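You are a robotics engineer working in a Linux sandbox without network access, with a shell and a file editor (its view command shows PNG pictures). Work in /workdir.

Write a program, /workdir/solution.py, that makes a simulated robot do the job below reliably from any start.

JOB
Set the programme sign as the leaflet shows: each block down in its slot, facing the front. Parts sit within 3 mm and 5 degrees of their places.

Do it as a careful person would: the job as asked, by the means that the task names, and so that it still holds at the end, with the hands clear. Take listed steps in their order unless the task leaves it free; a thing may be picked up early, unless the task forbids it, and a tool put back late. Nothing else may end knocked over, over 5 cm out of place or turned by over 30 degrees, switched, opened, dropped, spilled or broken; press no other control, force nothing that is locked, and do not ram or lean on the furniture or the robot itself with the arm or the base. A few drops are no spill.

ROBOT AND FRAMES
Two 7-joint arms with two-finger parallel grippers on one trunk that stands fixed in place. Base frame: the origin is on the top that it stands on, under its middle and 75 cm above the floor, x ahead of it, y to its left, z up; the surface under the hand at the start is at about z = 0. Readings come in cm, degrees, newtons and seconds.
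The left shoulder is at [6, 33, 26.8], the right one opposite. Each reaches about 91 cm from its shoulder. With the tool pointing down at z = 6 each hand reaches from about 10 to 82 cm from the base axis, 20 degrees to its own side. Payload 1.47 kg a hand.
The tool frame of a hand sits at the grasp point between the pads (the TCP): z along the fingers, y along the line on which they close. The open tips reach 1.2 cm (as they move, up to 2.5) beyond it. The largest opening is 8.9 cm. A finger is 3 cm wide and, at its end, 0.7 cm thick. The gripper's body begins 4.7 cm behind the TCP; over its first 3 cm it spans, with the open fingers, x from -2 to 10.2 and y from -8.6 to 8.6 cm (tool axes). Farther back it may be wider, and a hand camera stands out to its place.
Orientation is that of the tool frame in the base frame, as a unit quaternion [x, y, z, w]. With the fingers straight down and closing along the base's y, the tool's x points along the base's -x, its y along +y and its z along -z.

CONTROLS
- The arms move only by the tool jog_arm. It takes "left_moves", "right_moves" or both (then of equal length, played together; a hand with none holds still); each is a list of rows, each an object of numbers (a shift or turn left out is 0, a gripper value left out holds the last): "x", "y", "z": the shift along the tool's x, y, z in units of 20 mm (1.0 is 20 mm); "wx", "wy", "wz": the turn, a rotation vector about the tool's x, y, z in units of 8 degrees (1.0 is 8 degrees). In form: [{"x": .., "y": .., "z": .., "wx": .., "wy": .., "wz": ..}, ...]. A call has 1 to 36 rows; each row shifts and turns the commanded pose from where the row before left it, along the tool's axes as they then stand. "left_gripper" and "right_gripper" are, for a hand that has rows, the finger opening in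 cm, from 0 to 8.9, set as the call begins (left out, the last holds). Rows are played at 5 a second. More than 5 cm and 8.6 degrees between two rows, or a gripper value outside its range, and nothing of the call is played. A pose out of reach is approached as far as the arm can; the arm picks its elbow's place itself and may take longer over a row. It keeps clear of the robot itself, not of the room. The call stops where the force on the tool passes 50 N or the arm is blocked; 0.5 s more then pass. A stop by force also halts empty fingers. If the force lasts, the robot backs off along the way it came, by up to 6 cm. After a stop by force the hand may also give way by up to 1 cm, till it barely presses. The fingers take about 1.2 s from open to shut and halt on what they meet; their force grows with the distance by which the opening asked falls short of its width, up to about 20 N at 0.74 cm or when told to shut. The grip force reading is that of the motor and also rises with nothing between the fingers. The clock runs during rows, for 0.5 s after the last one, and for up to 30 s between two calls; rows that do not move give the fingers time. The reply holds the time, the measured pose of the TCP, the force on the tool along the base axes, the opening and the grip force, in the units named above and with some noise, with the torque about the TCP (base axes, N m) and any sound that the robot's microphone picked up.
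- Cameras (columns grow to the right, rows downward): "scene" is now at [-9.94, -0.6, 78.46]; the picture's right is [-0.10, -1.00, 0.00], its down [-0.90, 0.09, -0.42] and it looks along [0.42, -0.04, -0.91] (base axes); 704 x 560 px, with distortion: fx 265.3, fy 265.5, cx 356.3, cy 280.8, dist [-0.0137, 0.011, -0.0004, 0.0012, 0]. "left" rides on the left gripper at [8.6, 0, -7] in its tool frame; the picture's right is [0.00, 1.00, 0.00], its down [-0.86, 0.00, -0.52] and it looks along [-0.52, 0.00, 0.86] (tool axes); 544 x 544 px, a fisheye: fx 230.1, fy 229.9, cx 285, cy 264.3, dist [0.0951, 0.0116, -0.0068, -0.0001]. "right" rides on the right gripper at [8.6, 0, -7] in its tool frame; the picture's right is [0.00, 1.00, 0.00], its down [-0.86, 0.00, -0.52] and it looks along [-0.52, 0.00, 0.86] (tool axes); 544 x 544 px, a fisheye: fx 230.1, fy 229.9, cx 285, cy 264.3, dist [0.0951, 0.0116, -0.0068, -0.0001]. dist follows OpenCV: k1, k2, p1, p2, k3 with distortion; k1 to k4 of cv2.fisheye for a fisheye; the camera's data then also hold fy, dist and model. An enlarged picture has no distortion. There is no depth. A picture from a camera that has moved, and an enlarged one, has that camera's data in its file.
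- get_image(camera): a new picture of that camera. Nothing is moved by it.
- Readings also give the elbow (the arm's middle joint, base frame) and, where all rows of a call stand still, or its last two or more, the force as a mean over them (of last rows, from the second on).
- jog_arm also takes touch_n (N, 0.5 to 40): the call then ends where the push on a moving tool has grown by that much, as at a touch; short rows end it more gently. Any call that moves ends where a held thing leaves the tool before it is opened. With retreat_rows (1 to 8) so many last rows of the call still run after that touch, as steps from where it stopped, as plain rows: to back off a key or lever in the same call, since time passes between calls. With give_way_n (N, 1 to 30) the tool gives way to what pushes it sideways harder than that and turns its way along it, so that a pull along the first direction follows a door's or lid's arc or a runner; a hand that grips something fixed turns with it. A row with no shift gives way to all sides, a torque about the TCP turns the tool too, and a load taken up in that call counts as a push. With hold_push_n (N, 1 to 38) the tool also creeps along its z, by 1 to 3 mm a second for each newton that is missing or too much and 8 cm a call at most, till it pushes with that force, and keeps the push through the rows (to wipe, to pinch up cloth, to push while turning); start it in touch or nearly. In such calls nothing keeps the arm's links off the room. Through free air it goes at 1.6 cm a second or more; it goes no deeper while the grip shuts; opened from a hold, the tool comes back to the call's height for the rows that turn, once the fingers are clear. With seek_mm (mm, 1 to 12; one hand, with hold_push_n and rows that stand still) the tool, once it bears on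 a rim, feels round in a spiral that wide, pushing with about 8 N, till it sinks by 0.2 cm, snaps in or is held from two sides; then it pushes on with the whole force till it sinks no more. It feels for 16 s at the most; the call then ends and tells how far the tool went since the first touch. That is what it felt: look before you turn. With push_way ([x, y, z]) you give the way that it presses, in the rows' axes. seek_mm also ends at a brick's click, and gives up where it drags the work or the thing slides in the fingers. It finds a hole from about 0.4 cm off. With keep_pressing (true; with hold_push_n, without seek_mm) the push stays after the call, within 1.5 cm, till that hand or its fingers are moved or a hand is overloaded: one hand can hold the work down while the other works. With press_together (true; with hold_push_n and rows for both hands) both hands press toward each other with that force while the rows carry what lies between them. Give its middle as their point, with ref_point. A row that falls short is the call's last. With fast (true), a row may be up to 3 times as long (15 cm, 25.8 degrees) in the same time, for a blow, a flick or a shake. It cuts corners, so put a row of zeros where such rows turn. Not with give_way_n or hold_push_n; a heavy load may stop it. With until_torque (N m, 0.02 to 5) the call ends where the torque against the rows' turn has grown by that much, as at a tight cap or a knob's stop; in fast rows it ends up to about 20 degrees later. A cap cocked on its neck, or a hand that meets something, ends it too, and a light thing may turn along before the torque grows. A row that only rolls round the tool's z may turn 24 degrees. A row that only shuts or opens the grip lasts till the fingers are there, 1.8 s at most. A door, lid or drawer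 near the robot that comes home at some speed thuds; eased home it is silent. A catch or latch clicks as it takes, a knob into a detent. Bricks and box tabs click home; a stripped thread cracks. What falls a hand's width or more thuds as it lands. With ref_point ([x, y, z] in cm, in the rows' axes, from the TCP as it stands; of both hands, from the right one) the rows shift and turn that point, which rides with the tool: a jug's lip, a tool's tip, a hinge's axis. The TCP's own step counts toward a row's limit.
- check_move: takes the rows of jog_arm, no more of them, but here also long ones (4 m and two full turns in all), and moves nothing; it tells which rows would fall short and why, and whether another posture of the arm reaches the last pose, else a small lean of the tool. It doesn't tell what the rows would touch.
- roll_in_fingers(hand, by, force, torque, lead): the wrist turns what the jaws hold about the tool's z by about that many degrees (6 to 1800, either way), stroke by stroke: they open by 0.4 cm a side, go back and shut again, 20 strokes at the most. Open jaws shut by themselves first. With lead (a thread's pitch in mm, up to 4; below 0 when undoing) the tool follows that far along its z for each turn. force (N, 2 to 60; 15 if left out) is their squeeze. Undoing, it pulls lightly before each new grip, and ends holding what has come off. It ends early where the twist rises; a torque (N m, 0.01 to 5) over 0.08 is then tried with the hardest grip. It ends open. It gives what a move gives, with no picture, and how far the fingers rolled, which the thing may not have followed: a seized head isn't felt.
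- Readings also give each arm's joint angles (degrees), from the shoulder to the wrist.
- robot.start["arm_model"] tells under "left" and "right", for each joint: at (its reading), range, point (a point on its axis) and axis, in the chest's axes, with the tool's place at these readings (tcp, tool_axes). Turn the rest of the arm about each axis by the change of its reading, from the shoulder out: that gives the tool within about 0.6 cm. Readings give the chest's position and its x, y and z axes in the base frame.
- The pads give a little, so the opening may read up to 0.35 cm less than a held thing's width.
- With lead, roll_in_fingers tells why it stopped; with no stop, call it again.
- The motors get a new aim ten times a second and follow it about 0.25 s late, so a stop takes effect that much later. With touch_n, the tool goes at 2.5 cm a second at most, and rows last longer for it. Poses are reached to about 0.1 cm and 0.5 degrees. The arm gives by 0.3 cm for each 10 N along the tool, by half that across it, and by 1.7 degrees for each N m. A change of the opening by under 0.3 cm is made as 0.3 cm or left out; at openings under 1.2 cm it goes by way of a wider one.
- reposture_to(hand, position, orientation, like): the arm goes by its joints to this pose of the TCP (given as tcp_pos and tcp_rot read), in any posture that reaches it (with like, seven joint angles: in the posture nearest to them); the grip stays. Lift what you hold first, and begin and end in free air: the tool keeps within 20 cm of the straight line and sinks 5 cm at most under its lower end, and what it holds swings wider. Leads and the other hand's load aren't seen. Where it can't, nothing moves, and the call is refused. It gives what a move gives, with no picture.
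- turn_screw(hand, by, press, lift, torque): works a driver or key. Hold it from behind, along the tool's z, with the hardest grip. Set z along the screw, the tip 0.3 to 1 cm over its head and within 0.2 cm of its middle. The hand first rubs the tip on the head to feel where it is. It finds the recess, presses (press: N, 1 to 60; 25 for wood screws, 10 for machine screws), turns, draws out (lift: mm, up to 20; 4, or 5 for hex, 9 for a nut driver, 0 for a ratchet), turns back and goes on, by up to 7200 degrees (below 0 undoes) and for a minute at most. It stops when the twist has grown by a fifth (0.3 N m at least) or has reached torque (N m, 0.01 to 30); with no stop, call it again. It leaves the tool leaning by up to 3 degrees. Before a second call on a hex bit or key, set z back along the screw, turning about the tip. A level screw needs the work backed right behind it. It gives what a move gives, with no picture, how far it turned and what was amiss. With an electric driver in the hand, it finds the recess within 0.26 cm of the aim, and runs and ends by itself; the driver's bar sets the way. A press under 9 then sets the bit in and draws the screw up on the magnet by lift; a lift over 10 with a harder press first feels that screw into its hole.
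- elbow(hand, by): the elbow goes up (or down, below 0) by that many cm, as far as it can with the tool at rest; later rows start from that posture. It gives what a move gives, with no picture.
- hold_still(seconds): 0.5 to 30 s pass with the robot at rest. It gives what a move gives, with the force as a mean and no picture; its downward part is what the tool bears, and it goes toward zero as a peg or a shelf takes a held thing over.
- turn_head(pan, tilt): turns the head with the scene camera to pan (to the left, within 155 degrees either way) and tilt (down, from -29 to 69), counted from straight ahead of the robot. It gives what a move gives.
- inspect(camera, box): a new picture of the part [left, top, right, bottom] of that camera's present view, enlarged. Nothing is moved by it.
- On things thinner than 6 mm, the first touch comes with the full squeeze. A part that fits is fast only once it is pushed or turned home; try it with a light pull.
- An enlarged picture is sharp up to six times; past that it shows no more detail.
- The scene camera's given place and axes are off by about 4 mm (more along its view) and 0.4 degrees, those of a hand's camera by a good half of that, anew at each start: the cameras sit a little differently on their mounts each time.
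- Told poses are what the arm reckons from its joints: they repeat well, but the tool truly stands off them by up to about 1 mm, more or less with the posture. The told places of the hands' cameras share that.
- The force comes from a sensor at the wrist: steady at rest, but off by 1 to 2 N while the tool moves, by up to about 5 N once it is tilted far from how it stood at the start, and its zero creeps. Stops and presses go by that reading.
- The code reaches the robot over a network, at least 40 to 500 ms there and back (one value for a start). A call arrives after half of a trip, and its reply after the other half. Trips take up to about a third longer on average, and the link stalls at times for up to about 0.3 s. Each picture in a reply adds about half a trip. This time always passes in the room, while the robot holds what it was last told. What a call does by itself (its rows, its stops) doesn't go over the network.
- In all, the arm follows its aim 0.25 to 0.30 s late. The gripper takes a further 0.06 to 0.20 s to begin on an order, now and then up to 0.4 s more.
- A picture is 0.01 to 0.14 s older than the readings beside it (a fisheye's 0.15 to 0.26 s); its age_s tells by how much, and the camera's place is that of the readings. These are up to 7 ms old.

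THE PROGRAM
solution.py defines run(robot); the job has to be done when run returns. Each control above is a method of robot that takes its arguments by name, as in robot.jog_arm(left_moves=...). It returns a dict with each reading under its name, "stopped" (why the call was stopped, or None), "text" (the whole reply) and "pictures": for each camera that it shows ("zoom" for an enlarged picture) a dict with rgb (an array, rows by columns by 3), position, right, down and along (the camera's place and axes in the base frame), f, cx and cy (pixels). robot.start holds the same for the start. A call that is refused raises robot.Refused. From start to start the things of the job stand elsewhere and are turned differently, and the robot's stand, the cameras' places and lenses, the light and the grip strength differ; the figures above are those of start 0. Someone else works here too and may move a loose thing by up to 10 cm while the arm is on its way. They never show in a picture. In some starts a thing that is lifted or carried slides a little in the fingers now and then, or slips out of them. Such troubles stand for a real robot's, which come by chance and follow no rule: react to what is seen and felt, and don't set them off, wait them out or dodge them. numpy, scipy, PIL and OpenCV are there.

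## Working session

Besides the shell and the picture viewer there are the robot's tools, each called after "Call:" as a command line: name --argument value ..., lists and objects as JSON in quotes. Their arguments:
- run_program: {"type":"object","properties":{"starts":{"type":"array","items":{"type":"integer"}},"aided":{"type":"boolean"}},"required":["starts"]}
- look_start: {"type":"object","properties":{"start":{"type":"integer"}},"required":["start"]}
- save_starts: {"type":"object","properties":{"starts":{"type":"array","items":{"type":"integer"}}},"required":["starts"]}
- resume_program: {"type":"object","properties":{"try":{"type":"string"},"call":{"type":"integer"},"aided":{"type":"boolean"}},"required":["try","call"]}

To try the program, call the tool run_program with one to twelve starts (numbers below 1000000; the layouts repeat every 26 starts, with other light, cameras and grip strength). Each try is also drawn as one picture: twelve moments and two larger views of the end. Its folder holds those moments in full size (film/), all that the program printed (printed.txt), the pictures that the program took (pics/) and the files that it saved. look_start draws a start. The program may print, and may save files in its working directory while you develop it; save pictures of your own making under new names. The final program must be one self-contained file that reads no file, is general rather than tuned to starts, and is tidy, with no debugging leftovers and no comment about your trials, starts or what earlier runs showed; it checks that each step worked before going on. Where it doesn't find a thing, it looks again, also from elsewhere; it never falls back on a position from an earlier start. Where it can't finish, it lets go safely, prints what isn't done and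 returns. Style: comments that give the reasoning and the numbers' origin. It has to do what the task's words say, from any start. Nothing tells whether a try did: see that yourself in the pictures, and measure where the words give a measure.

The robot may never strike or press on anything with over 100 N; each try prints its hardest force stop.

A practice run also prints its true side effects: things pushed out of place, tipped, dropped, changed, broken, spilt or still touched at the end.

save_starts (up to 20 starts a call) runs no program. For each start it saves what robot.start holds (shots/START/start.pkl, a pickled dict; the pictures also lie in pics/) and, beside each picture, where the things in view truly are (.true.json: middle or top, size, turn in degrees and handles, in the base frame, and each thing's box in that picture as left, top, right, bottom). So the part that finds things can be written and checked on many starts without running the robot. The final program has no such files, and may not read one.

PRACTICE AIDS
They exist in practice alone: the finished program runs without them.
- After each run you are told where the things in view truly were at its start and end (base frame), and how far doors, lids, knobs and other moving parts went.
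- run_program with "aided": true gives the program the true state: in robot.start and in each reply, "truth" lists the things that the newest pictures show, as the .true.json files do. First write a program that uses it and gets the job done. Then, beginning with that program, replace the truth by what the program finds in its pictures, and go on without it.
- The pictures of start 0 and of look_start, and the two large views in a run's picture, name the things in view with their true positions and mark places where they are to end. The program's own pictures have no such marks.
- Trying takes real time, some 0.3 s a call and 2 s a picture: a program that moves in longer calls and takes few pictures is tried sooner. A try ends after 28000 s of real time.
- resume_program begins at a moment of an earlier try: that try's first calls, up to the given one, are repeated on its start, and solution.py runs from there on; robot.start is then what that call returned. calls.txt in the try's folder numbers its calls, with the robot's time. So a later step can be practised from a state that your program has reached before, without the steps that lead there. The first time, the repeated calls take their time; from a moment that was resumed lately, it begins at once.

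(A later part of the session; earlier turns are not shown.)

```bash
cd /workdir; sed -n 1,300p src/e_job.py
```

```text
# ---------------------------------------------------------------- the job

GOOD_FIT = 0.7      # share of the edges found; a right pose gives 0.8 and more, a wrong one about 0.5
STAND_FIT = 0.6     # less for the stand, whose edges fade in the shade of its blocks
PICKS = 12          # for one slot; a block that falls face down needs up to four more
SURVEYS = 40
TRUNK = Box.spanning(np.eye(4), (-14, -4.5, 0), (4.5, 4.5, 25))     # the robot's own, which is bluish too
BEYOND = Box.spanning(np.eye(4), (50, -60, 0), (75, 60, 16))        # the far part of the table, with its clutter

Hold = namedtuple('Hold', 'arm grip opening')


class Job:
    def __init__(self, robot):
        self.robot = robot
        self.arms = [Arm(robot, 'left'), Arm(robot, 'right')]
        self.cast = colour_cast(robot.start['pictures']['scene']['rgb'])
        self.head_correction = np.eye(4)
        self.leaflet = self.stand = None
        self.tiles, self.filled = {}, set()
        self.blocks, self.pockets, self.spots, self.unsearched = [], [], [], []
        self.ground = np.zeros(Relief.GROUND.shape[:2])
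        self.calibrated = False
        self.failed = []        # (arm, pose of its tool) where a pick or an insertion went wrong
        self.tries = Counter()  # picks made for each slot
        self.random = np.random.default_rng(0)

    # ------------------------------------------------------------ what stands where

    def sheet(self):
        return Box.spanning(self.leaflet, (-SHEET[0], -0.2, 0), (SHEET[0], 0.5, SHEET[1]))

    def others(self, block=None):
        return [Box(other.pose, BLOCK) for other in self.blocks if other is not block]

    def explained(self, block=None):
        """The boxes that account for blue in a picture, apart from that block."""
        boxes = self.others(block) + stand_boxes(self.stand, self.filled)[2:]
        return [self.sheet(), TRUNK] + [Box(box.pose, box.half + 0.2) for box in boxes]

    def screens(self, block=None):
        """All that can hide that block."""
        return self.explained(block) + stand_boxes(raised(self.stand, -RIM))

    def relief(self, block=None, slots=()):
        """All that a hand could run into, apart from that block and those in these slots."""
        strips = [Box.spanning(self.leaflet, (-SHEET[0], -0.2, z), (SHEET[0], 0.5, z + 1)) for z in range(30)]
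        return Relief([Box(TRUNK.pose, TRUNK.half - (1.5, 1.5, 0)), BEYOND, *strips, *self.others(block), *map(pocket_box, self.pockets),
                       *stand_boxes(self.stand, self.filled - set(slots))], self.ground)

    def note_pocket(self, block):
        if block.pocketed:
            self.pockets = [pose for pose in self.pockets if distance(pose, block.pose) > 2.5] + [block.pose]

    def head_view(self, whole=None, points=None):
        if whole is None:
            picture = self.robot.get_image(camera='scene')['pictures']['scene']
        else:
            picture = enlarge(self.robot, 'scene', whole, points)
        return View(picture, self.cast, self.head_correction)

    def find_stand(self, view, screens=()):
        screens = [self.sheet(), *screens]
        pose, quality = fit_stand(view, search_stand(view, self.filled, screens), self.filled, screens)
        if quality < STAND_FIT:
            raise Surprise('the stand is not seen well enough')
        return pose

    def survey(self):
        """Parks the hands and finds everything anew with the head camera."""
        for arm in self.arms:
            arm.park()
        whole = self.head_view()
        try:
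            self.leaflet = find_leaflet(whole)
        except Surprise:
            if not self.tiles:      # once it is read, blocks in the stand may well hide its bars
                raise
        if not self.tiles:
            close = self.head_view(whole, self.sheet().corners())
            self.tiles = read_leaflet(close, find_leaflet(close))
        rough = search_stand(whole, self.filled, [self.sheet()])[0]
        close = self.head_view(whole, Box.spanning(rough, (*-STAND - 4, 0), (*STAND + 4, 10)).corners())
        seen = self.find_stand(close)
        if not self.calibrated:
            self.stand = level(seen)
            for arm in self.arms:
                self.calibrate(arm)
            self.calibrated = True
            return self.survey()
        if distance(seen, self.stand) < 2 and angle(seen, self.stand) < 2:
            # The stand has not moved since a hand measured it: the difference is the head camera's error.
            self.head_correction = self.head_correction @ inv(close.pose) @ self.stand @ inv(seen) @ close.pose
            whole, close = (View(view.lens, self.cast, self.head_correction) for view in (whole, close))
        else:
            self.stand = level(seen)
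        self.filled = {slot for slot in self.filled if self.top_is_blue(close, slot)}
        self.blocks = []
        places = [patch.mean(0) for patch in blue_patches(whole, (22, 0, 3.5), 60, self.explained())]
        places = np.reshape([place for place in places if 5 < place[0] < 62], (-1, 3))
        while len(places):
            # One sharp enlargement holds a tray and a bit more.
            group = norm(places - places[places[:, 1].argmax()], axis=1) < 28
            corners = np.concatenate([Box(shift(*place), np.full(3, 3.5)).corners() for place in places[group]])
            close = self.head_view(whole, corners)
            for place in places[group]:
                self.notice(close, place, 5)
            places = places[~group]
        self.map_table(whole)
        # The head camera cannot see behind the shoulders, the stand and its own pole.
        self.unsearched = [np.array([x, y, 3.0]) for x, y in ((18, 45), (18, -45), (34, 0), (16, 16), (16, -16),
                                                                (38, 35), (38, -35))]

    def top_is_blue(self, view, slot):
        top = apply(self.stand @ slot_pose(slot), lattice(np.linspace(-1, 1, 11), np.linspace(-0.3, 0.3, 5), BLOCK[2]))
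        return is_block(view.colours(top)).mean() > 0.6

    def notice(self, view, place, radius):
        """Adds the blocks round that place that are not yet known."""
        for patch in blue_patches(view, place, radius, self.explained()):
            point = patch.mean(0)
            if norm(point - place) < radius - 2.5 and all(box.gap(point) > 0.6 for box in self.others()):
                block = block_from_one_view(view, point, self.explained())
                block.read([view], self.tiles)
                # One view gives no height: what seems to be inside the stand is in truth on top of it.
                while min(box.gap(block.pose[:3, 3]) for box in stand_boxes(self.stand)) < 0.5:
                    block.pose = shift(*0.3 * unit(view.eye - block.pose[:3, 3])) @ block.pose
                    block.pocketed = False
                self.blocks.append(block)
                self.note_pocket(block)

    def map_table(self, view):
        """Notes where the trays' boards lie, and spots with 3 cm of bare table all round."""
        grid = Relief.GROUND
        rgb = view.colours(grid + BOARD * UP)
        seen = view.sees(grid, [self.sheet(), TRUNK, BEYOND] + stand_boxes(self.stand, self.filled))
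        self.ground = BOARD * (is_wood(rgb) & seen)
        # Farther out lie the arms' bases and the table's edges.
        bare = ~is_wood(rgb) & ~is_block(rgb) & seen & (grid[..., 0] > 3) & (abs(grid[..., 1]) < 23)
        room = 0.5 * cv2.distanceTransform(np.uint8(bare), cv2.DIST_L2, 5)
        self.spots = [(spot, min(free, 6)) for spot, free in zip(grid[room > 3], room[room > 3])]

    # ------------------------------------------------------------ looking with the hands

    def nearest_arms(self, point):
        return sorted(self.arms, key=lambda arm: norm(point - arm.shoulder))

    def approach(self, arm, tool):
        """Brings the arm to its entry pose, if it can go from there to the tool's pose."""
        for other in self.arms:
            if other is not arm:
                other.park()
        if not 1 < arm.opening < 3.2:
            arm.set_fingers(2 * BLOCK[1] + SPARE)
        try:
            arm.enter(tool)
        except self.robot.Refused:
            return False
        return arm.can_follow([raised(tool, HOVER), tool])

    def calibrate(self, arm):
        """Corrects the hand camera's given place from views of the stand from all sides."""
        views, stands = [], []
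        for yaw in (0, 90, 180, 270):
            tool = self.stand @ turn(z=yaw) @ shift(-3, 0, 17) @ DOWN
            if arm.fits(tool, self.relief(), 0, 3) and self.approach(arm, tool):
                arm.move([raised(tool, 3), tool])
                views.append(arm.look())
                stands.append(self.find_stand(views[-1]))
        if len(views) < 2:
            raise Surprise('the %s hand cannot look at the stand' % arm.name)
        correction, stand, miss = solve_mount(views, stands)
        if miss > 0.25:
            raise Surprise('the stand has moved')
        arm.correction, self.stand = arm.correction @ correction, stand

    def view_from(self, point, azimuth, block=None):
        """Puts a hand camera where it looks down on the point from about that side; returns its arm."""
        relief, near = self.relief(), Box(shift(*point), np.full(3, 1.6)).corners()
        screens = self.others(block) + [self.sheet()] + stand_boxes(self.stand, self.filled)
        for (aside, out), arm, twist in itertools.product(
                ((0, 13), (-30, 13), (30, 13), (0, 8), (-50, 12), (50, 12), (-40, 6), (40, 6)),
                self.nearest_arms(point), (-35, 35, 0, -75, 75)):
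            eye = shift(*point) @ turn(z=azimuth + aside) @ shift(out, 0, 18)
            tool = eye @ turn(z=twist) @ DOWN @ shift(*-arm.mount[:3, 3])
            view = arm.foresee(tool)
            if (view.sees(near).all() and view.sees(point[None] + 0.5 * UP, screens).all()
                    and arm.fits(tool, relief, 0, 3) and self.approach(arm, tool)):
                arm.move([raised(tool, HOVER), tool])
                return arm
        return None

    def examine(self, block):
        """Goes round a block with a hand camera till its pose is sure and its glyph read, or all is seen."""
        block.examined, views, middles = True, [], []
        front = heading(-block.pose[:3, 1]) if abs(block.pose[2, 1]) < 0.7 else heading(block.pose[:3, 0])
        seats = self.pockets + [self.stand @ slot_pose(slot) for slot in self.tiles if slot not in self.filled]
        point, empty = block.pose[:3, 3], 0
        for side in (0, 180, 90, 270):
            arm = self.view_from(point, front + side, block)
            if arm is None:
                continue
            view = arm.look(Box(shift(*point), np.full(3, 4.0)).corners())
            middle = blue_near(view, point, self.explained(block))
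            if middle is None:
                empty += 1
                continue
            views.append(view)
            middles.append(middle)
            if len(views) > 1:
                found = block_from_views(views, middles, self.screens(block), seats)
                block.pose, block.pocketed, block.quality = found.pose, found.pocketed, found.quality
                block.slots, block.marked = set(), False
                block.read(views, self.tiles)
                if block.quality > GOOD_FIT and (block.marked or abs(block.pose[2, 1]) > 0.9):
                    return
        if empty > len(views):
            self.blocks.remove(block)

    def fallen(self):
        """The blocks that lie, lean or are on the stand, once all loose ones have been examined."""
        for block in list(self.blocks):
            if not block.pocketed and not block.examined:
                self.examine(block)
        base = stand_boxes(self.stand)[0]
        return [block for block in self.blocks if not block.pocketed and not block.stuck
                and (not block.upright() or base.gap(block.pose[:3, 3] * (1, 1, 0)) < 1)]

    def block_for(self, slot):
        """A block for the slot; looks further till there is one, or nowhere left to look."""
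        while True:
            fitting = [block for block in self.blocks if slot in block.slots and not block.stuck]
            unread = sorted((block for block in self.blocks if not block.slots and not block.examined),
                            key=lambda block: (block.marked, -block.quality))
            if fitting:
                seat = self.stand @ slot_pose(slot)
                return min(fitting, key=lambda block: (block.pocketed, distance(block.pose, seat)))
            if unread and not (unread[0].marked and self.unsearched):
                self.examine(unread[0])
            elif self.unsearched:
                place = self.unsearched.pop(0)
                arm = self.view_from(place + 3 * UP, 90 * np.sign(place[1]))
                if arm:
                    self.notice(arm.look(), place, 16)
            else:
                return None

    # ------------------------------------------------------------ planning

    def carrying(self, arm, start, end, held, relief):
        """The way from one pose of the tool to the other, as low as is safe; None if there is none."""
        hanging = max(tool[2, 3] - Box(tool @ held, BLOCK).corners()[:, 2].min() for tool in (start, end))
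        tallest = max(box.corners()[:, 2].max() for box in self.others() + stand_boxes(self.stand, self.filled))
        for extra in (1.2, 5, 9):
            height = tallest + hanging + extra
            poses = arm.route(start, end, height)
            if all(relief.clears_hand(tool, 0, width_in(inv(held)), 0.5) and relief.clears(arm.wrist(tool) + WRIST)
                   and relief.clears(Box(tool @ held, BLOCK + 0.3).corners()) for tool in poses):
                lifts = [raised(start, by) for by in (0.4, 0.9, 1.6, HOVER) if start[2, 3] + by < height]
                return [*lifts, *poses, end]    # short rows draw it gently out of its pocket
        return None

    def rests(self, slot, block=None):
        """Poses on the bare table for a block on its way to the slot: three ranks of lists of one kind each.

        First upright, so that a plumb hand can take it on; then lying, so that it can be stood up
        from there; last lying anyhow. They are drawn by lot, the roomy ones first, so that a place
        that proves awkward is not chosen again and again.
        """
        relief, seat = self.relief(block), self.stand @ slot_pose(slot)
        lots = self.random.integers(len(self.spots), size=3000) if self.spots else []
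        spots = sorted((self.spots[lot] for lot in lots), key=lambda spot: self.random.uniform(0, 2) - spot[1])
        places = [shift(*spot) @ turn(z=self.random.uniform(0, 360)) for spot, _ in spots
                  if relief.clears(level_grid(spot + 0.1 * UP, 2.5, 0.6).reshape(-1, 3))]

        def suited(kind, holds):
            return [place @ kind for place in places
                    if any(arm.fits(place @ kind @ grip, relief, width_in(grip), width_in(grip) + SPARE, spare=3)
                           for arm, grip in holds)]

        standing = suited(STANDING, [(arm, grip) for arm in self.arms for grip in PLUMB if arm.may_reach(seat @ grip, 1)])
        yield [standing]
        yield [suited(kind, [(arm, grip) for grip in righting_grips(kind) for arm in self.arms
                             if any(self.ways(arm, None, grip, [standing], relief))]) for kind in LYING]
        yield [[place @ kind for place in places] for kind in LYING]

    def ways(self, arm, start, grip, kinds, relief):
        """A few goals of each kind at which the hand, holding the block so, has room; each with the way there."""
        width = width_in(grip)
        for goals in kinds:
            if goals and above_table(goals[0], grip):
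                for goal in itertools.islice((goal for goal in goals if arm.fits(goal @ grip, relief, width, width + 1)), 4):
                    way = self.carrying(arm, goal @ grip if start is None else start, goal @ grip, inv(grip), relief)
                    if way:
                        yield goal, way

    def failures(self, arm, *tools):
        return sum(who is arm and distance(pose, tool) < 1 and angle(pose, tool) < 10
                   for who, pose in self.failed for tool in tools)
```

```bash
cd /workdir; sed -n 300,580p src/e_job.py; cat dev/shim.py dev/drop.py
```

```text
                   for who, pose in self.failed for tool in tools)

    def holds(self, block, relief, seat):
        """The ways to take the block for which there is room, best first."""
        ways = [(cost + farther + 2 * tight + 3 * self.failures(arm, block.pose @ grip, seat @ grip),
                 Hold(arm, grip, width_in(grip) + spare))
                for cost, grip in grips(block.pose) for tight, spare in enumerate((SPARE, SPARE / 2))
                for farther, arm in enumerate(self.nearest_arms(block.pose[:3, 3]))]
        return (hold for _, hold in sorted(ways, key=lambda way: way[0])
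                if hold.arm.fits(block.pose @ hold.grip, relief, width_in(hold.grip), hold.opening))

    def plan(self, block, slot):
        """Chooses hold and goal, and brings the arm to its entry pose. The goal None is the slot."""
        relief, seat = self.relief(block), self.stand @ slot_pose(slot)
        unreached = []
        for rank, kinds in enumerate(itertools.chain([[[seat] * (slot in block.slots)]], self.rests(slot, block))):
            if not block.slots:     # either end may be its top
                kinds = kinds + [[goal @ turn(y=180) for goal in goals] for goals in kinds]
            for arm, grip, opening in self.holds(block, relief, seat) if any(kinds) else ():
                tool = block.pose @ grip
                if any(who is arm and angle(pose, tool) < 5 for who, pose in unreached):
                    continue
                # Into the slot only by the faces, and with the hand no more than 45 degrees from plumb.
                if rank == 0 and (abs(grip[1, 1]) < 0.9 or grip[2, 2] > -0.69 or self.failures(arm, seat @ grip) > 1):
                    continue
                for goal, way in self.ways(arm, tool, grip, kinds, relief):
                    if not self.approach(arm, tool):
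                        unreached.append((arm, tool))
                        break
                    if arm.can_follow([raised(tool, HOVER), tool, *way]):
                        return Hold(arm, grip, opening), goal if rank else None
        return None

    # ------------------------------------------------------------ handling

    def pick(self, block, arm, grip, opening):
        """Measures the block from just above it and takes it."""
        self.failed.append((arm, block.pose @ grip))    # struck off again if all goes well
        arm.move([raised(block.pose @ grip, HOVER + 3), raised(block.pose @ grip, HOVER)],
                 **{arm.name + '_gripper': float(width_in(grip) + SPARE)})
        view = arm.look(Box(block.pose, BLOCK + 1.2).corners())
        # The head camera errs by up to 0.4 cm; farther off it may be another block, in a tray that was moved.
        guesses = [(shift(x, y) @ block.pose, block.pocketed) for x, y in itertools.product((0, -0.3, 0.3), repeat=2)]
        found = best_block([view], guesses, RESTING, self.screens(block))
        if found.quality > GOOD_FIT and distance(found.pose, block.pose) < 0.8:
            block.pose = found.pose
        elif block.pocketed or found.quality < 0.4:     # a loose one was measured from several sides already
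            raise Surprise('a block is not where it was')
        self.note_pocket(block)
        tool = block.pose @ grip
        arm.move([raised(tool, 3.2)], **{arm.name + '_gripper': float(opening)})
        if arm.feel(tool) > 0.3:
            raise Surprise('the fingers did not get down to the block')
        arm.settle(tool)
        off = inv(arm.tool) @ tool
        arm.set_fingers(0)
        if not -0.4 < arm.opening - width_in(grip) < 0.2:    # the pads give by up to 0.35 cm
            arm.set_fingers(opening)
            raise Surprise('the fingers did not close on the block')
        # The pads square and centre the block; an error along them stays.
        arm.held = shift(off[0, 3], 0, off[2, 3]) @ turn(y=turn_of(off)[1]) @ inv(grip)
        self.blocks.remove(block)
        self.failed.pop()

    def watch_stand(self, arm):
        """The stand as the hand's camera sees it from close by; None if it has been moved.

        From there all slots look alike, so the fit begins at the last known pose. In doubt the
        hand rises till the stand's ends are in view.
        """
        screens = [self.sheet(), Box(arm.tool @ arm.held, BLOCK + 0.7)]
        pose, quality = fit_stand(arm.look(), [self.stand], self.filled, screens)
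        if quality < STAND_FIT or distance(pose, self.stand) > 0.6 or angle(pose, self.stand) > 2:
            low = arm.tool
            arm.move([raised(low, 10) if arm.may_reach(raised(low, 10), 2) else arm.entry(low)])
            found = self.find_stand(arm.look(), [Box(arm.tool @ arm.held, BLOCK + 0.7)])
            if distance(found, pose) > 0.6 or angle(found, pose) > 2:
                self.stand = level(found)
                return None
            arm.move([low])
        self.stand = level(pose)
        return pose

    def insert(self, arm, slot):
        """Carries the held block to its slot and feels it in; where it won't go, it stays in the hand."""
        seat = slot_pose(slot)
        for _ in range(3):
            # Look from beside the row, where no other block stands behind the held one.
            camera = apply(seat @ inv(arm.held), arm.mount[:3, 3])[0]
            lookout = shift(np.clip(camera, -13, 13) - camera, 4.9 * np.sign(seat[1, 3]) - seat[1, 3]) @ seat
            ways = (self.carrying(arm, arm.tool, self.stand @ end @ inv(arm.held), arm.held, self.relief())
                    for end in (lookout, seat))
            way = next((way[:-1] for way in ways if way and arm.can_follow(way[:-1])), None)
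            if way is None:
                break
            arm.move(way)
            seen = self.watch_stand(arm)
            if seen is None:
                continue
            arm.held = block_in_hand(arm.look(Box(arm.tool @ arm.held, BLOCK + 1.5).corners()), arm.tool, arm.held)
            tool = frame((seen @ seat)[:3, 3], self.stand[:3, :3]) @ inv(arm.held)
            above, ready = at_height(tool, arm.tool[2, 3]), raised(tool, DEPTH + 0.4)
            if not (arm.fits(tool, self.relief(), 2 * BLOCK[1], 2 * BLOCK[1] + 1, margin=0.03, spare=-1)
                    and arm.can_follow([above, tool])):
                break
            arm.move([above])
            if arm.feel(ready) < 0.2:
                arm.settle(ready)
            # The slot leaves 0.6 mm a side, less than the arm's own error: mostly the block lands on the rim.
            if arm.feel(raised(tool, -0.3)) > 0.55:
                arm.jog([{'x': 0}] * 3, hold_push_n=8, seek_mm=4, push_way=(-arm.tool[2, :3]).tolist())
            if -0.4 < arm.tool[2, 3] - tool[2, 3] < DEPTH - 0.4:    # it may have slid down in the fingers since
                arm.set_fingers(2 * BLOCK[1] + 1)
                self.check_seated(arm, slot)
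                return
        self.failed.append((arm, self.stand @ seat @ inv(arm.held)))

    def check_seated(self, arm, slot):
        arm.move([raised(arm.tool, 4)])
        arm.move([raised(arm.tool, 2)], **{arm.name + '_gripper': float(2 * BLOCK[1] + SPARE)})
        seat = self.stand @ slot_pose(slot)
        view = arm.look(Box(seat, BLOCK + 1.2).corners())
        found = best_block([view], [(seat, True)], (0.3, 0.3, 0.3, 2, 2, 2), stand_boxes(self.stand, self.filled)[2:])
        if found.quality < 0.5 or distance(found.pose, seat) > 0.4:
            raise Surprise('the block does not sit in its slot')
        self.filled.add(slot)

    def set_down(self, arm, slot, planned=None):
        """Sets the held block down by touch, as planned or else wherever it can; returns its pose."""
        relief, grip = self.relief(), inv(arm.held)
        for kinds in itertools.chain([] if planned is None else [[[planned]]], self.rests(slot)):
            for goal, way in self.ways(arm, arm.tool, grip, kinds, relief):
                if arm.can_follow(way):
                    arm.move(way[:-1] + [raised(way[-1], 2.5)])
                    if abs(self.let_go(arm, raised(way[-1], -1.0)) - 1.0) > 0.4:
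                        raise Surprise('the block did not come down as it was held')
                    return goal
        raise Surprise('there is no place to set the block down')

    def let_go(self, arm, lowest):
        """Lowers the held block till it bears on something, and leaves it; returns how far short of `lowest`."""
        short = arm.feel(lowest)
        arm.set_fingers(arm.opening + 1)
        arm.move([raised(arm.tool, HOVER)])
        return short

    def free_hands(self):
        """Puts down what a hand still holds: on the bare table, or failing that just where it is."""
        for arm in self.arms:
            try:
                if arm.held is not None:
                    self.set_down(arm, min(self.tiles))
            except Surprise:
                if arm.held is not None:
                    self.let_go(arm, at_height(arm.tool, 2.5))

    def step(self):
        """Moves one block on: fallen ones first, as they are in the way. False if none can be moved."""
        for block in self.fallen():
            slots = [slot for slot in self.open_slots() if slot in block.slots or not block.slots]
            if slots and self.fill(slots[0], block):
                return True
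        for slot in self.open_slots():
            block = self.block_for(slot)
            if block and self.fill(slot, block):
                return True
        return False

    def fill(self, slot, block):
        """Brings the block one step nearer to the slot; False if it is stuck for now."""
        seat = self.stand @ slot_pose(slot)
        if slot in block.slots and distance(block.pose, seat) < 0.3 and angle(block.pose, seat) < 5:
            self.blocks.remove(block)
            self.filled.add(slot)
            return True
        self.tries[slot] += 1
        while not (self.bring(block, slot) or self.drag(block)):
            if not self.make_room(block):
                block.stuck = True
                return False
        return True

    def drag(self, block):
        """Draws a lying block that the fingers can't get round to where they can, by pressing on it."""
        relief, centre, box = self.relief(block), block.pose[:3, 3], Box(block.pose, BLOCK - 0.15)
        if block.pocketed or np.ptp(box.corners()[:, 2]) > 3.6:     # a standing one would topple
            return False
        top = centre + UP * min(BLOCK / (abs(block.pose[2, :3]) + 1e-6))
        foot = np.array([[*centre[:2], box.corners()[:, 2].min() - BOARD - 0.5]])
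        tips = [(arm, shift(*top) @ turn(z=yaw) @ DOWN @ turn(y=lean) @ shift(1.5 * (lean > 0), 0, -2.5))
                for lean in (0, 25, 50) for arm in self.nearest_arms(centre) for yaw in range(0, 360, 15)]
        tips = [(arm, tool) for arm, tool in tips if arm.fits(raised(tool, 0.2), relief, 0, 0)]
        steps = [apply(turn(z=yaw), (length, 0, 0)) for length in (2, 4, 7) for yaw in range(0, 360, 20)]
        # It is not to run into anything, fall farther than off a tray, or come nearer to the table's edge.
        steps = [step for step in steps if not relief.clears(foot + step) and abs(centre + step)[1] < max(abs(centre[1]), 35)
                 and all(relief.clears(box.skin(0.5) + part * step) for part in np.linspace(0.2, 1, 9))]
        freeing = (step for step in steps
                   if any(self.holds(Block(shift(*step) @ block.pose, False, 0), relief, self.stand)))
        for step in itertools.chain(freeing, self.random.permutation(steps)):
            for arm, tool in tips:
                end = shift(*step) @ tool
                if (all(arm.fits(shift(*part * step + 0.2 * UP) @ tool, relief, 0, 0) for part in (0.33, 0.67, 1))
                        and self.approach(arm, tool) and arm.can_follow([raised(tool, HOVER), tool, end])):
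                    arm.move([raised(tool, HOVER), raised(tool, 2.5)], **{arm.name + '_gripper': 0.0})
                    if abs(arm.feel(raised(tool, -1.0)) - 1.0) < 0.7:
                        arm.jog(arm.rows([shift(*step) @ arm.tool], 0.4) + [{'x': 0}] * 2, hold_push_n=3,
                                push_way=(-arm.tool[2, :3]).tolist())
                        block.pose = shift(*step) @ block.pose
                    arm.move([raised(arm.tool, HOVER)])
                    block.examined = False
                    return True
        return False

    def make_room(self, block):
        """Takes a set block out to the table, if the few next to a fallen one keep the hand from it."""
        seats = {slot: self.stand @ slot_pose(slot) for slot in self.filled}
        near = sorted((slot for slot in seats if distance(seats[slot], block.pose) < 9),
                      key=lambda slot: distance(seats[slot], block.pose))
        if block.pocketed or not any(self.holds(block, self.relief(block, near), self.stand)):
            return False
        for slot in near:
            neighbour = Block(seats[slot], True, 1.0)
            self.filled.remove(slot)
            self.blocks.append(neighbour)
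            if self.bring(neighbour, slot):
                return True
            self.blocks.remove(neighbour)
            self.filled.add(slot)
        return False

    def bring(self, block, slot):
        """Brings the block to the slot if it is known to belong there and can go, else to the bare table."""
        planned = self.plan(block, slot)
        if planned is None:
            return False
        hold, goal = planned
        self.pick(block, *hold)
        if goal is None:
            self.insert(hold.arm, slot)
        if hold.arm.held is not None:
            block.pose = self.set_down(hold.arm, slot, goal)
            # Once it stands, an unread block shows both its faces.
            block.pocketed, block.examined = False, bool(block.slots) or not block.upright()
            self.blocks.append(block)
        return True

    def open_slots(self):
        """The slots still worth a try, the lower step first: blocks on the upper one are in the hand's way."""
        return sorted(slot for slot in self.tiles if slot not in self.filled and self.tries[slot] < PICKS)


def run(robot):
    job, idle = Job(robot), 0
    for _ in range(SURVEYS):
        try:
            job.free_hands()
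            job.survey()
            if not job.open_slots() or idle > 1:
                break
            steps = 0
            while job.step():
                steps += 1
            idle = 0 if steps else idle + 1
        except (Surprise, robot.Refused) as trouble:
            print('Looking again:', trouble)
    else:
        with contextlib.suppress(Surprise, robot.Refused):
            job.free_hands()
            for arm in job.arms:
                arm.park()
    missing = ['%s step, slot %d' % (('lower', 'upper')[step], column + 1)
               for step, column in sorted(set(job.tiles) - job.filled)]
    if not job.tiles:
        print('Not done: the leaflet could not be read.')
    else:
        print('Not done: ' + '; '.join(missing) if missing else 'The sign is set.')

# ======================================================== development shim
import warnings; warnings.simplefilter('ignore')
import pickle as _pk, time as _tm, traceback as _tb
np.set_printoptions(precision=2, suppress=True, linewidth=200)
_NAMES = {(0, c): ch for c, ch in enumerate('TEA  11:00') if ch != ' '}
_NAMES.update({(1, c): ch for c, ch in enumerate('TALKS 9:30') if ch != ' '})
_out = open('out.txt', 'w', buffering=1)
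def _say(*a): print(*a, file=_out)
def _nm(b): return ''.join(sorted({_NAMES.get(s, '#') for s in b.slots})) or ('?' if b.marked else '_')
def _ps(T): return '%s %s' % (T[:3, 3], Rotation.from_matrix(T[:3, :3]).as_euler('ZYX', degrees=True).round(1))
def _bs(b): return '%s@%s%s q%.2f' % (_nm(b), _ps(b.pose), 'P' if b.pocketed else 'F', b.quality)
class _Robot:
    def __init__(s, r): s.r = r; s.start = r.start; s.Refused = r.Refused; s.n = 0; s.log = [('start', {}, r.start)]; s.truth = r.start.get('truth'); s.t = 0
    def __getattr__(s, k):
        def f(**kw):
            s.n += 1
            try: r = getattr(s.r, k)(**kw)
            except s.r.Refused as e:
                _say('   #%d REFUSED' % s.n, k, e); s.log.append((k, kw, str(e))); raise
            s.log.append((k, kw, r)); s.t = r.get('t', s.t)
            if r.get('truth'): s.truth = r['truth']
            opts = {a: b for a, b in kw.items() if 'moves' not in a}
            if k == 'check_move' and 'every row' not in r['text']: _say('   #%d chk' % s.n, r['text'].replace(' (1 is at the shoulder)', '').replace('another posture of the arm reaches the last pose', 'AP').replace(' hand would fall short', '')[:160])
            if k == 'jog_arm' and (r['stopped'] or 'seek_mm' in kw):
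                h = 'left' if 'left_moves' in kw else 'right'
                _say('   #%d jog' % s.n, 'SEEK' if 'seek_mm' in kw else '', 'TOUCH' if 'as was asked' in str(r['stopped']) else 'SANK' if 'it sank' in str(r['stopped']) else str(r['stopped'])[:150], r[h + '_tcp_pos'], r[h + '_wrist_force'], r[h + '_grip_width'], {a[:30]: b for a, b in r.items() if a not in s.start and 'allow' not in a and 'mean' not in a and 'stopped' not in a})
            elif k == 'jog_arm':
                ex = {a: b for a, b in r.items() if a not in s.start and 'allow' not in a and 'mean' not in a}
                if ex: _say('   #%d extra' % s.n, ex)
            return r
        return f
def _wrap(cls, name, before=None, after=None):
    f = getattr(cls, name)
    def g(s, *a, **k):
        if before: _say('#%d t%.0f' % (s.robot.n, s.robot.t), name, before(s, *a, **k))
        r = f(s, *a, **k)
        if after: _say('#%d t%.0f' % (s.robot.n, s.robot.t), name, '->', after(s, r, *a, **k))
        return r
    setattr(cls, name, g)
def _truth(s, p):
    T = [t for t in (s.robot.truth or []) if 'block' in t['name']]
    if not T: return ''
    t = min(T, key=lambda t: norm(np.array(t['centre']) - p))
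    return '| true %s %s yaw %s tilt %s' % (t['name'], t['centre'], t['yaw'], t['tilt']) if norm(np.array(t['centre']) - p) < 3 else ''
_wrap(Job, 'survey', after=lambda s, r: '%s filled %d spots %d: ' % (_ps(s.stand), len(s.filled), len(s.spots)) + ' '.join(_nm(b) if b.pocketed and b.quality > .7 else _bs(b) for b in s.blocks))
_wrap(Job, 'calibrate', after=lambda s, r, arm: '%s %s stand %s' % (arm.name, _ps(arm.correction), _ps(s.stand)))
_wrap(Job, 'examine', before=lambda s, b: _bs(b), after=lambda s, r, b: _bs(b) + (' ' if b in s.blocks else ' REMOVED ') + _truth(s, b.pose[:3, 3]))
_wrap(Job, 'view_from', after=lambda s, r, p, az, b=None: '%s az %.0f %s' % (p, az, r and (r.name, _ps(r.tool))))
_wrap(Job, 'plan', after=lambda s, r, b, sl: '%s %s %s' % (sl, _bs(b), r and (r[0].arm.name, 'w%.1f' % width_in(r[0].grip), _ps(r[0].grip @ DOWN), 'SLOT' if r[1] is None else _ps(r[1]), 'tilt %.0f' % np.degrees(np.arccos(min(1, -(b.pose @ r[0].grip)[2, 2]))))))
_wrap(Job, 'pick', after=lambda s, r, b, arm, g, w: '%s w%.2f %s' % (_bs(b), arm.opening, _truth(s, b.pose[:3, 3])))
_bih = block_in_hand; _J = []
def block_in_hand(view, tool, h):
    r = _bih(view, tool, h); s = _J[0]
    _say('#%d t%.0f find_held d %s %s' % (s.robot.n, s.robot.t, r[:3, 3] - h[:3, 3], turn_of(r @ inv(h))), _truth(s, (tool @ h)[:3, 3]), 'est', (tool @ r)[:3, 3])
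    return r
_ji = Job.__init__
def _init(s, r): _ji(s, r); _J.append(s)
Job.__init__ = _init
_fits = []; _fe = fit_edges
def fit_edges(*a, **k):
    r = _fe(*a, **k); _fits.append(r); return r
_wrap(Job, 'check_seated', after=lambda s, r, arm, sl: '%s q%.2f' % (_ps(inv(s.stand @ slot_pose(sl)) @ _fits[-1][0]), _fits[-1][1]))
_wrap(Job, 'set_down', after=lambda s, r, *a: _ps(r))
_wrap(Job, 'drag', after=lambda s, r, b: '%s %s' % (r, _bs(b)))
_wrap(Arm, 'feel', after=lambda s, r, t: 'err %s' % (inv(t) @ s.tool)[:3, 3])
_fs = fit_stand
def fit_stand(*a, **k):
    r = _fs(*a, **k); _say('   stand', _ps(r[0]), 'q%.2f' % r[1]); return r
_S = Surprise.__init__
def _si(s, *a): _say('!!! SURPRISE', *a); _S(s, *a)
Surprise.__init__ = _si
_run = run
def run(robot):
    r = _Robot(robot); t0 = _tm.time()
    try: _run(r)
    except Exception: _say(_tb.format_exc()); print(_tb.format_exc()[-600:])
    finally:
        _say('calls', r.n, 'real %.0f' % (_tm.time() - t0), 'truth', [(t['name'], t['centre'], t['yaw'], t['tilt']) for t in r.truth or []][:1])
        _pk.dump(r.log, open('log.pkl', 'wb'))

# ======================================================== practice drops (development only)
_P_DROP, _MAX_DROPS = 0.3, 4
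_drops = []; _mv = Arm.move; _rng = []
def _move(s, poses, **k):
    if not _rng: _rng.append(np.random.default_rng(int(s.robot.start['pictures']['scene']['rgb'].sum())))
    g = _rng[0]; rows = s.rows(poses)
    if s.held is not None and len(poses) > 8 and len(_drops) < _MAX_DROPS and g.random() < _P_DROP:
        n = int(g.integers(2, len(rows))) if g.random() < 0.6 else max(2, len(rows) - int(g.integers(2, 8)))
        s.jog(rows[:n]); _drops.append(n); s.held = None
        s.jog(rows[n:n + 3], **{s.name + '_gripper': float(s.opening + 0.7)})
        s.set_fingers(0)
        _say('   DROP left the tool row %d/%d' % (n, len(rows)), s.tool[:3, 3], 'in stand frame', apply(inv(_J[0].stand), s.tool[:3, 3]))
        raise Surprise('practice drop')
    return _mv(s, poses, **k)
Arm.move = _move
```

```bash
cd /workdir; cat dev/sim.py; cat dev/chain.py; cat dev/v3.py; cat dev/sum.py; cat dev/brief.py
```

```text
# crude rigid-body drops over the true layouts, to try the planner offline
from lib import *
import json
from scipy.ndimage import map_coordinates
from multiprocessing import Pool
class R:
    class Refused(Exception): pass
KEY={'colon':':','number one':'1','number zero':'0','number nine':'9','number three':'3'}
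def world(s):
    r=R(); r.start=pickle.load(open(f'/workdir/shots/{s}/start.pkl','rb'))
    T=json.load(open(glob.glob(f'/workdir/shots/{s}/**/*scene*.true.json',recursive=True)[0])); T=T if isinstance(T,list) else T['things']
    j=Job(r); j.stand=level(tpose([t for t in T if 'stand' in t['name']][0])); j.tiles={k:None for k in NAMES}
    try: j.leaflet=find_leaflet(View(r.start['pictures']['scene'],j.cast))
    except Surprise: j.leaflet=shift(42,0)@turn(z=-90)@turn(x=-30)
    for t in T:
        if 'block' not in t['name']: continue
        n=t['name'].replace(' block',''); ch=KEY.get(n,n[-1].upper())
        b=Block(tpose(t),t['centre'][2]>3,1); b.slots={k for k,v in NAMES.items() if v==ch}; b.examined=b.marked=True; j.blocks.append(b); j.note_pocket(b)
    trays=[]
    for side in (1,-1):
        P=[p for p in j.pockets if p[1,3]*side>0]; a=level(P[0]); L=apply(inv(a),[p[:3,3] for p in P])
        trays.append(Box.spanning(a,(*(L.min(0)[:2]-(3.2,3.6)),0),(*(L.max(0)[:2]+(3.2,3.6)),BOARD)))
    grid=Relief.GROUND; g=np.min([Box(t.pose,t.half+(0,0,9)).gap(grid) for t in trays],0); j.ground=BOARD*(g<0)
    room=np.min([g,Box(stand_boxes(j.stand)[0].pose,np.r_[STAND+.8,9]).gap(grid),-apply(inv(level(j.leaflet)),grid)[...,1],grid[...,0]-3,Box.spanning(np.eye(4),(0,-6.6,-9),(11.3,6.6,9)).gap(grid)],0)
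    room=np.minimum(room,23-abs(grid[...,1])); j.spots=[(a,min(b,6)) for a,b in zip(grid[room>3],room[room>3])]
    j.approach=lambda a,t:True
    for a in j.arms: a.can_follow=lambda p:True; a.move=a.jog=lambda *a,**k:None; a.feel=lambda t:1.0
    j.trays=trays
    return j
def state(s,k):
    j=world(s); order=sorted(NAMES)
    for slot in order[:k+1]:
        c=[b for b in j.blocks if slot in b.slots]; b=min(c,key=lambda b:distance(b.pose,j.stand@slot_pose(slot))) if c else None
        if b: j.blocks.remove(b)
        if slot!=order[k]: j.filled.add(slot)
    return j,order[k],b
def drops(s,k,N=6):
    j,slot,b=state(s,k); g=np.random.default_rng(s*100+k)
    if b is None: return []
    solids=j.trays+j.others()+stand_boxes(j.stand,j.filled)+[j.sheet(),Box(shift(6,33,10),np.array([5.5,5.5,10])),Box(shift(6,-33,10),np.array([5.5,5.5,10])),TRUNK]
    rims=[pocket_box(p) for p in j.pockets]
    holes=[Box(j.stand@slot_pose(x),np.array([1.36,.66,2.3])) for x in itertools.product((0,1),range(10)) if x not in j.filled]+[Box(p,np.array([1.45,.75,2.3])) for p in j.pockets if all(distance(p,o.pose)>1 for o in j.blocks)]
    h=.2; o=np.array([0,-58,-1.]); F=np.broadcast_to(np.float32(np.arange(-1,16,h)),(280,580,85)).copy()
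    def stamp(box,hole):
        c=box.corners(); lo=np.clip(((c.min(0)-1-o)/h).astype(int),0,F.shape); hi=np.clip(((c.max(0)+1-o)/h).astype(int)+1,0,F.shape)
        if (hi<=lo+1).any(): return
        sl=tuple(slice(a,b) for a,b in zip(lo,hi)); d=box.gap(lattice(*[o[i]+h*np.arange(lo[i],hi[i]) for i in range(3)]))
        F[sl]=np.maximum(F[sl],-d) if hole else np.minimum(F[sl],d)
    for x in solids+rims: stamp(x,0)
    for x in holes: stamp(x,1)
    seat=j.stand@slot_pose(slot); end=j.stand@shift(0,4.9*np.sign(slot[0]-.5)-STEPS[slot[0]][0])@slot_pose(slot)
    H=(10.2 if any(x[0] for x in j.filled) else 6.8)+1.2+2.3
    u=g.random(N); p=b.pose[:3,3]+(end-b.pose)[:3,3]*u[:,None]; p[:,2]=H
    v=unit((end-b.pose)[:3,3]*(1,1,0))*g.uniform(5,20,(N,1)); w=g.normal(0,1.5,(N,3))
    dy=(heading(seat[:3,0])-heading(b.pose[:3,0])+180)%360-180
    Q=Rotation.from_euler('z',(heading(b.pose[:3,0])+dy*u)[:,None],degrees=True)
    pts=Box(np.eye(4),BLOCK).skin(.6); I=(BLOCK@BLOCK-BLOCK**2)/3; dt=4e-4
    for it in range(2600):
        M=Q.as_matrix(); r=np.einsum('nij,kj->nki',M,pts); X=(p[:,None]+r-o)/h
        d=map_coordinates(F,X.reshape(-1,3).T,order=1,mode='nearest').reshape(N,-1); f=np.zeros_like(r); c=d<0
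        if c.any():
            x=X[c]; n=np.stack([map_coordinates(F,(x+e).T,order=1,mode='nearest')-map_coordinates(F,(x-e).T,order=1,mode='nearest') for e in .4*np.eye(3)],1); n/=norm(n,axis=1,keepdims=True)+1e-9
            cnt=np.maximum(c.sum(1),2)[np.nonzero(c)[0]]; vel=(v[:,None]+np.cross(w[:,None],r))[c]; vn=(vel*n).sum(1); fn=np.maximum(-d[c]*1.5e5-vn*300,0)/cnt
            vt=vel-vn[:,None]*n; sp=norm(vt,axis=1)+1e-9; f[c]=n*fn[:,None]-vt*(np.minimum(.7*fn,sp*500/cnt)/sp)[:,None]
        v+=dt*(f.sum(1)+(0,0,-981)); wb=np.einsum('nji,nj->ni',M,w); tb=np.einsum('nji,nj->ni',M,np.cross(r,f).sum(1))
        wb+=dt*(tb-np.cross(wb,I*wb))/I; w=np.einsum('nij,nj->ni',M,wb); p=p+dt*v; Q=Rotation.from_rotvec(w*dt)*Q
    return [(s,k,frame(p[i]+(0,0,.01),Q[i].as_matrix())) for i in range(N) if norm(v[i])<2]
if __name__=='__main__':
    g=np.random.default_rng(0); jobs=[(s,int(k)) for s in range(26) for k in g.choice(17,2,replace=False)]
    D=sum(Pool(2).starmap(drops,jobs),[]); pickle.dump(D,open('drops.pkl','wb')); print(len(D))
from sim import *
import collections
def kind(T):
    i=abs(T[2,:3]).argmax(); lean=np.degrees(np.arccos(min(1,abs(T[2,i]))))
    return [['side','side'],['FU','FD'],['DOWN','up']][i][int(T[2,i]>0)]+('~%.0f'%lean if lean>5 else '')
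def one(a):
    n,(s,k,T)=a; j,slot,b=state(s,k); slots=b.slots; b=Block(T,False,1); b.examined=True; j.blocks.append(b); t0=time.time(); steps=[]
    j.pick=lambda *a:None
    def bring(block,sl):
        pl=j.plan(block,sl)
        if pl is None: return False
        hold,goal=pl; steps.append(('unseat' if block is not b else 'SLOT' if goal is None else kind(goal))+'/%.0f'%np.degrees(np.arccos(min(1,-(block.pose@hold.grip)[2,2]))))
        if goal is not None: block.pose=goal
        return True
    j.bring=bring; dr=j.drag
    def drag(block):
        p=block.pose; r=dr(block)
        if r: steps.append('drag%.0f'%distance(p,block.pose))
        return r
    j.drag=drag
    for _ in range(8):
        if b.pose[2,1]<.5: b.slots=slots
        if not j.fill(slot,b): steps.append('STUCK'); break
        if not steps or 'SLOT' in steps[-1]: break
    else: steps.append('LOOP')
    return n,s,k,kind(T),T[:3,3],apply(inv(j.stand),T[:3,3]),steps,time.time()-t0
if __name__=='__main__':
    D=list(enumerate(pickle.load(open('drops.pkl','rb'))))
    D=[D[int(i)] for i in sys.argv[2:]] if sys.argv[1]=='n' else D[int(sys.argv[2])::int(sys.argv[1])]
    res=Pool(2).map(one,D,1); pickle.dump(res,open('chain.pkl','wb'))
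    print(len(res),'len',sorted(collections.Counter(len(r[6]) for r in res).items()),'time %.1f max %.1f'%(np.mean([r[7] for r in res]),max(r[7] for r in res)))
    for r in res:
        if len(res)<12 or r[6] and (r[6][-1] in('STUCK','LOOP') or len(r[6])>4 or 'drag' in str(r[6])): print(*r[:4],r[4].round(1),r[5].round(1),' '.join(r[6]),'%.0fs'%r[7])
# offline planning over true layouts
from lib import *
import json
class R:
    class Refused(Exception): pass
def truth(s): return json.load(open(glob.glob(f'/workdir/shots/{s}/**/*scene*.true.json',recursive=True)[0]))
from multiprocessing import Pool
def one(s):
    r=R(); r.start=pickle.load(open(f'/workdir/shots/{s}/start.pkl','rb')); T=truth(s)
    T=T if isinstance(T,list) else T['things']
    j=Job(r); j.stand=level(tpose([t for t in T if 'stand' in t['name']][0]))
    whole=View(r.start['pictures']['scene'],j.cast)
    try: j.leaflet=find_leaflet(whole)
    except Surprise: j.leaflet=shift(42,0)@turn(z=-90)@turn(x=-30)
    j.spots=j.bare_spots(whole)
    key={'colon':':','number one':'1','number zero':'0','number nine':'9','number three':'3'}
    for t in T:
        if 'block' not in t['name']: continue
        n=t['name'].replace(' block',''); ch=key.get(n,n[-1].upper())
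        b=Block(tpose(t),t['centre'][2]>3,1); b.slots={k for k,v in NAMES.items() if v==ch}; b.examined=b.marked=True; j.blocks.append(b); j.note_pocket(b)
    j.approach=lambda a,t:True
    for a in j.arms: a.can_follow=lambda p:True
    out=[]
    for slot in sorted(NAMES):
        c=[b for b in j.blocks if slot in b.slots]
        if c:
            b=j.block_for(slot); t0=time.time(); p=j.plan(b,slot); dt=time.time()-t0
            if p is None: out.append('%s NONE%s'%(NAMES[slot],b.pose[:2,3]))
            else:
                arm,g,w,goal=p; tilt=np.degrees(np.arccos(-g[2,2]))
                if goal is not None or tilt>5: out.append('%s%s %s w%.1f t%.0f%s'%(NAMES[slot],b.pose[:2,3].round().astype(int),arm.name[0],w,tilt,'' if goal is None else ' STAGE z%.1f %.0fs'%(goal[2,3],dt)))
            j.blocks.remove(b)
        j.filled.add(slot)
    return '%d: '%s+' | '.join(out)
if __name__=='__main__':
    for o in Pool(2).map(one,range(26)): print(o)
import sys,re,glob
for d in sorted(glob.glob('/workdir/runs/%s_*'%sys.argv[1]),key=lambda d:int(d.split('start')[-1])):
    t=open(d+'/out.txt').read(); L=t.split('\n')
    print(d.split('/')[-1],L[-2][:19],'picks',t.count(' pick ->'),'setdown',t.count('set_down'),'chk',t.count(' chk '),'ref',t.count('REFUSED'),'exam',t.count('examine ->'),'views',t.count('view_from'),'extra',t.count(' extra '))
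    last='';out=[]
    for l in L:
        m=re.search(r'#(\d+)',l)
        if m and not l.startswith('!!!'): last=m[1]
        if ('SURPRISE' in l and 'practice' not in l and 'slipped' not in l) or 'Error' in l: out.append('@'+last+' '+l.replace('!!! SURPRISE ','')[:60])
        elif 'find_held' in l and 'd [0. 0. 0.]' not in l: out.append('@'+last+' slid'+re.sub(' +',' ',re.search(r' d (\[.*?\] \[.*?\])',l)[1]))
        elif 'DROP' in l: out.append('@'+last+' DROP')
        elif 'left the tool' in l: out.append('@'+last+' SLIP')
        elif 'plan ->' in l and l.endswith('None'): out.append('@'+last+' noplan')
    if out: print('    ',' | '.join(out)[:700])
import sys,re,numpy as np
from scipy.spatial.transform import Rotation as R
run=sys.argv[1]; a,b=(int(x) for x in sys.argv[2:4]) if len(sys.argv)>2 else (0,9999)
def P(p,e):
    p=np.array(p.split(),float); M=R.from_euler('ZYX',np.array(e.split(),float),degrees=True).as_matrix(); i=abs(M[2]).argmax()
    k=[['side','side'],['FU','FD'],['DOWN','up']][i][int(M[2,i]>0)]; lean=np.degrees(np.arccos(min(1,abs(M[2,i]))))
    ax=M[:,0] if i==2 else M[:,2]
    return '%s(%.1f,%.1f,%.1f)%.0f%s'%(k,*p,np.degrees(np.arctan2(ax[1],ax[0])),'~%.0f'%lean if lean>5 else '')
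V=r'\[([^\]]*)\] \[([^\]]*)\]'; n=0; out=[]
for l in open(f'/workdir/runs/{run}/out.txt'):
    m=re.search(r'#(\d+)',l)
    if m and not l.startswith('!!!'): n=int(m[1])
    if not a<=n<=b: continue
    m=re.search(r'(\S+)@'+V+r'([PF]) q([\d.]+)',l)
    if 'DROP' in l or 'left the tool' in l: out.append('\n%d %s'%(n,'DROP' if 'DROP' in l else 'SLIP'))
    elif 'SURPRISE' in l and 'practice' not in l and 'slipped' not in l: out.append('%d !%s'%(n,l[13:50].strip()))
    elif 'examine ->' in l:
        t=re.search(r'true (.*?) \[(.*?)\]',l); err=np.linalg.norm(np.array(t[2].split(','),float)-np.array(m[2].split(),float)) if t else 0
        out.append('%d ex %s %s q%s%s%s'%(n,m[1],P(m[2],m[3]),m[5][1:] if m[5][0]=='0' else 1,' ERR%.1f'%err if err>.3 else '',' REMOVED' if 'REMOVED' in l else ''))
    elif 'plan ->' in l and not (m[4]=='P' and 'SLOT' in l):
        g=re.search(r"\('(\w)\w+', '(w[\d.]+)', '"+V+"', '(.*)'",l)
        if not g: s='%d NOPLAN %s'%(n,m[1])
        else:
            t=re.search(V,g[5]); s='%d %s %s%s>%s'%(n,m[1],g[1],g[2],P(t[1],t[2]) if t else 'SLOT')
        if s.split()[1:]!=(out[-1].split()[1:] if out else 0): out.append(s)
print(' | '.join(out))
```

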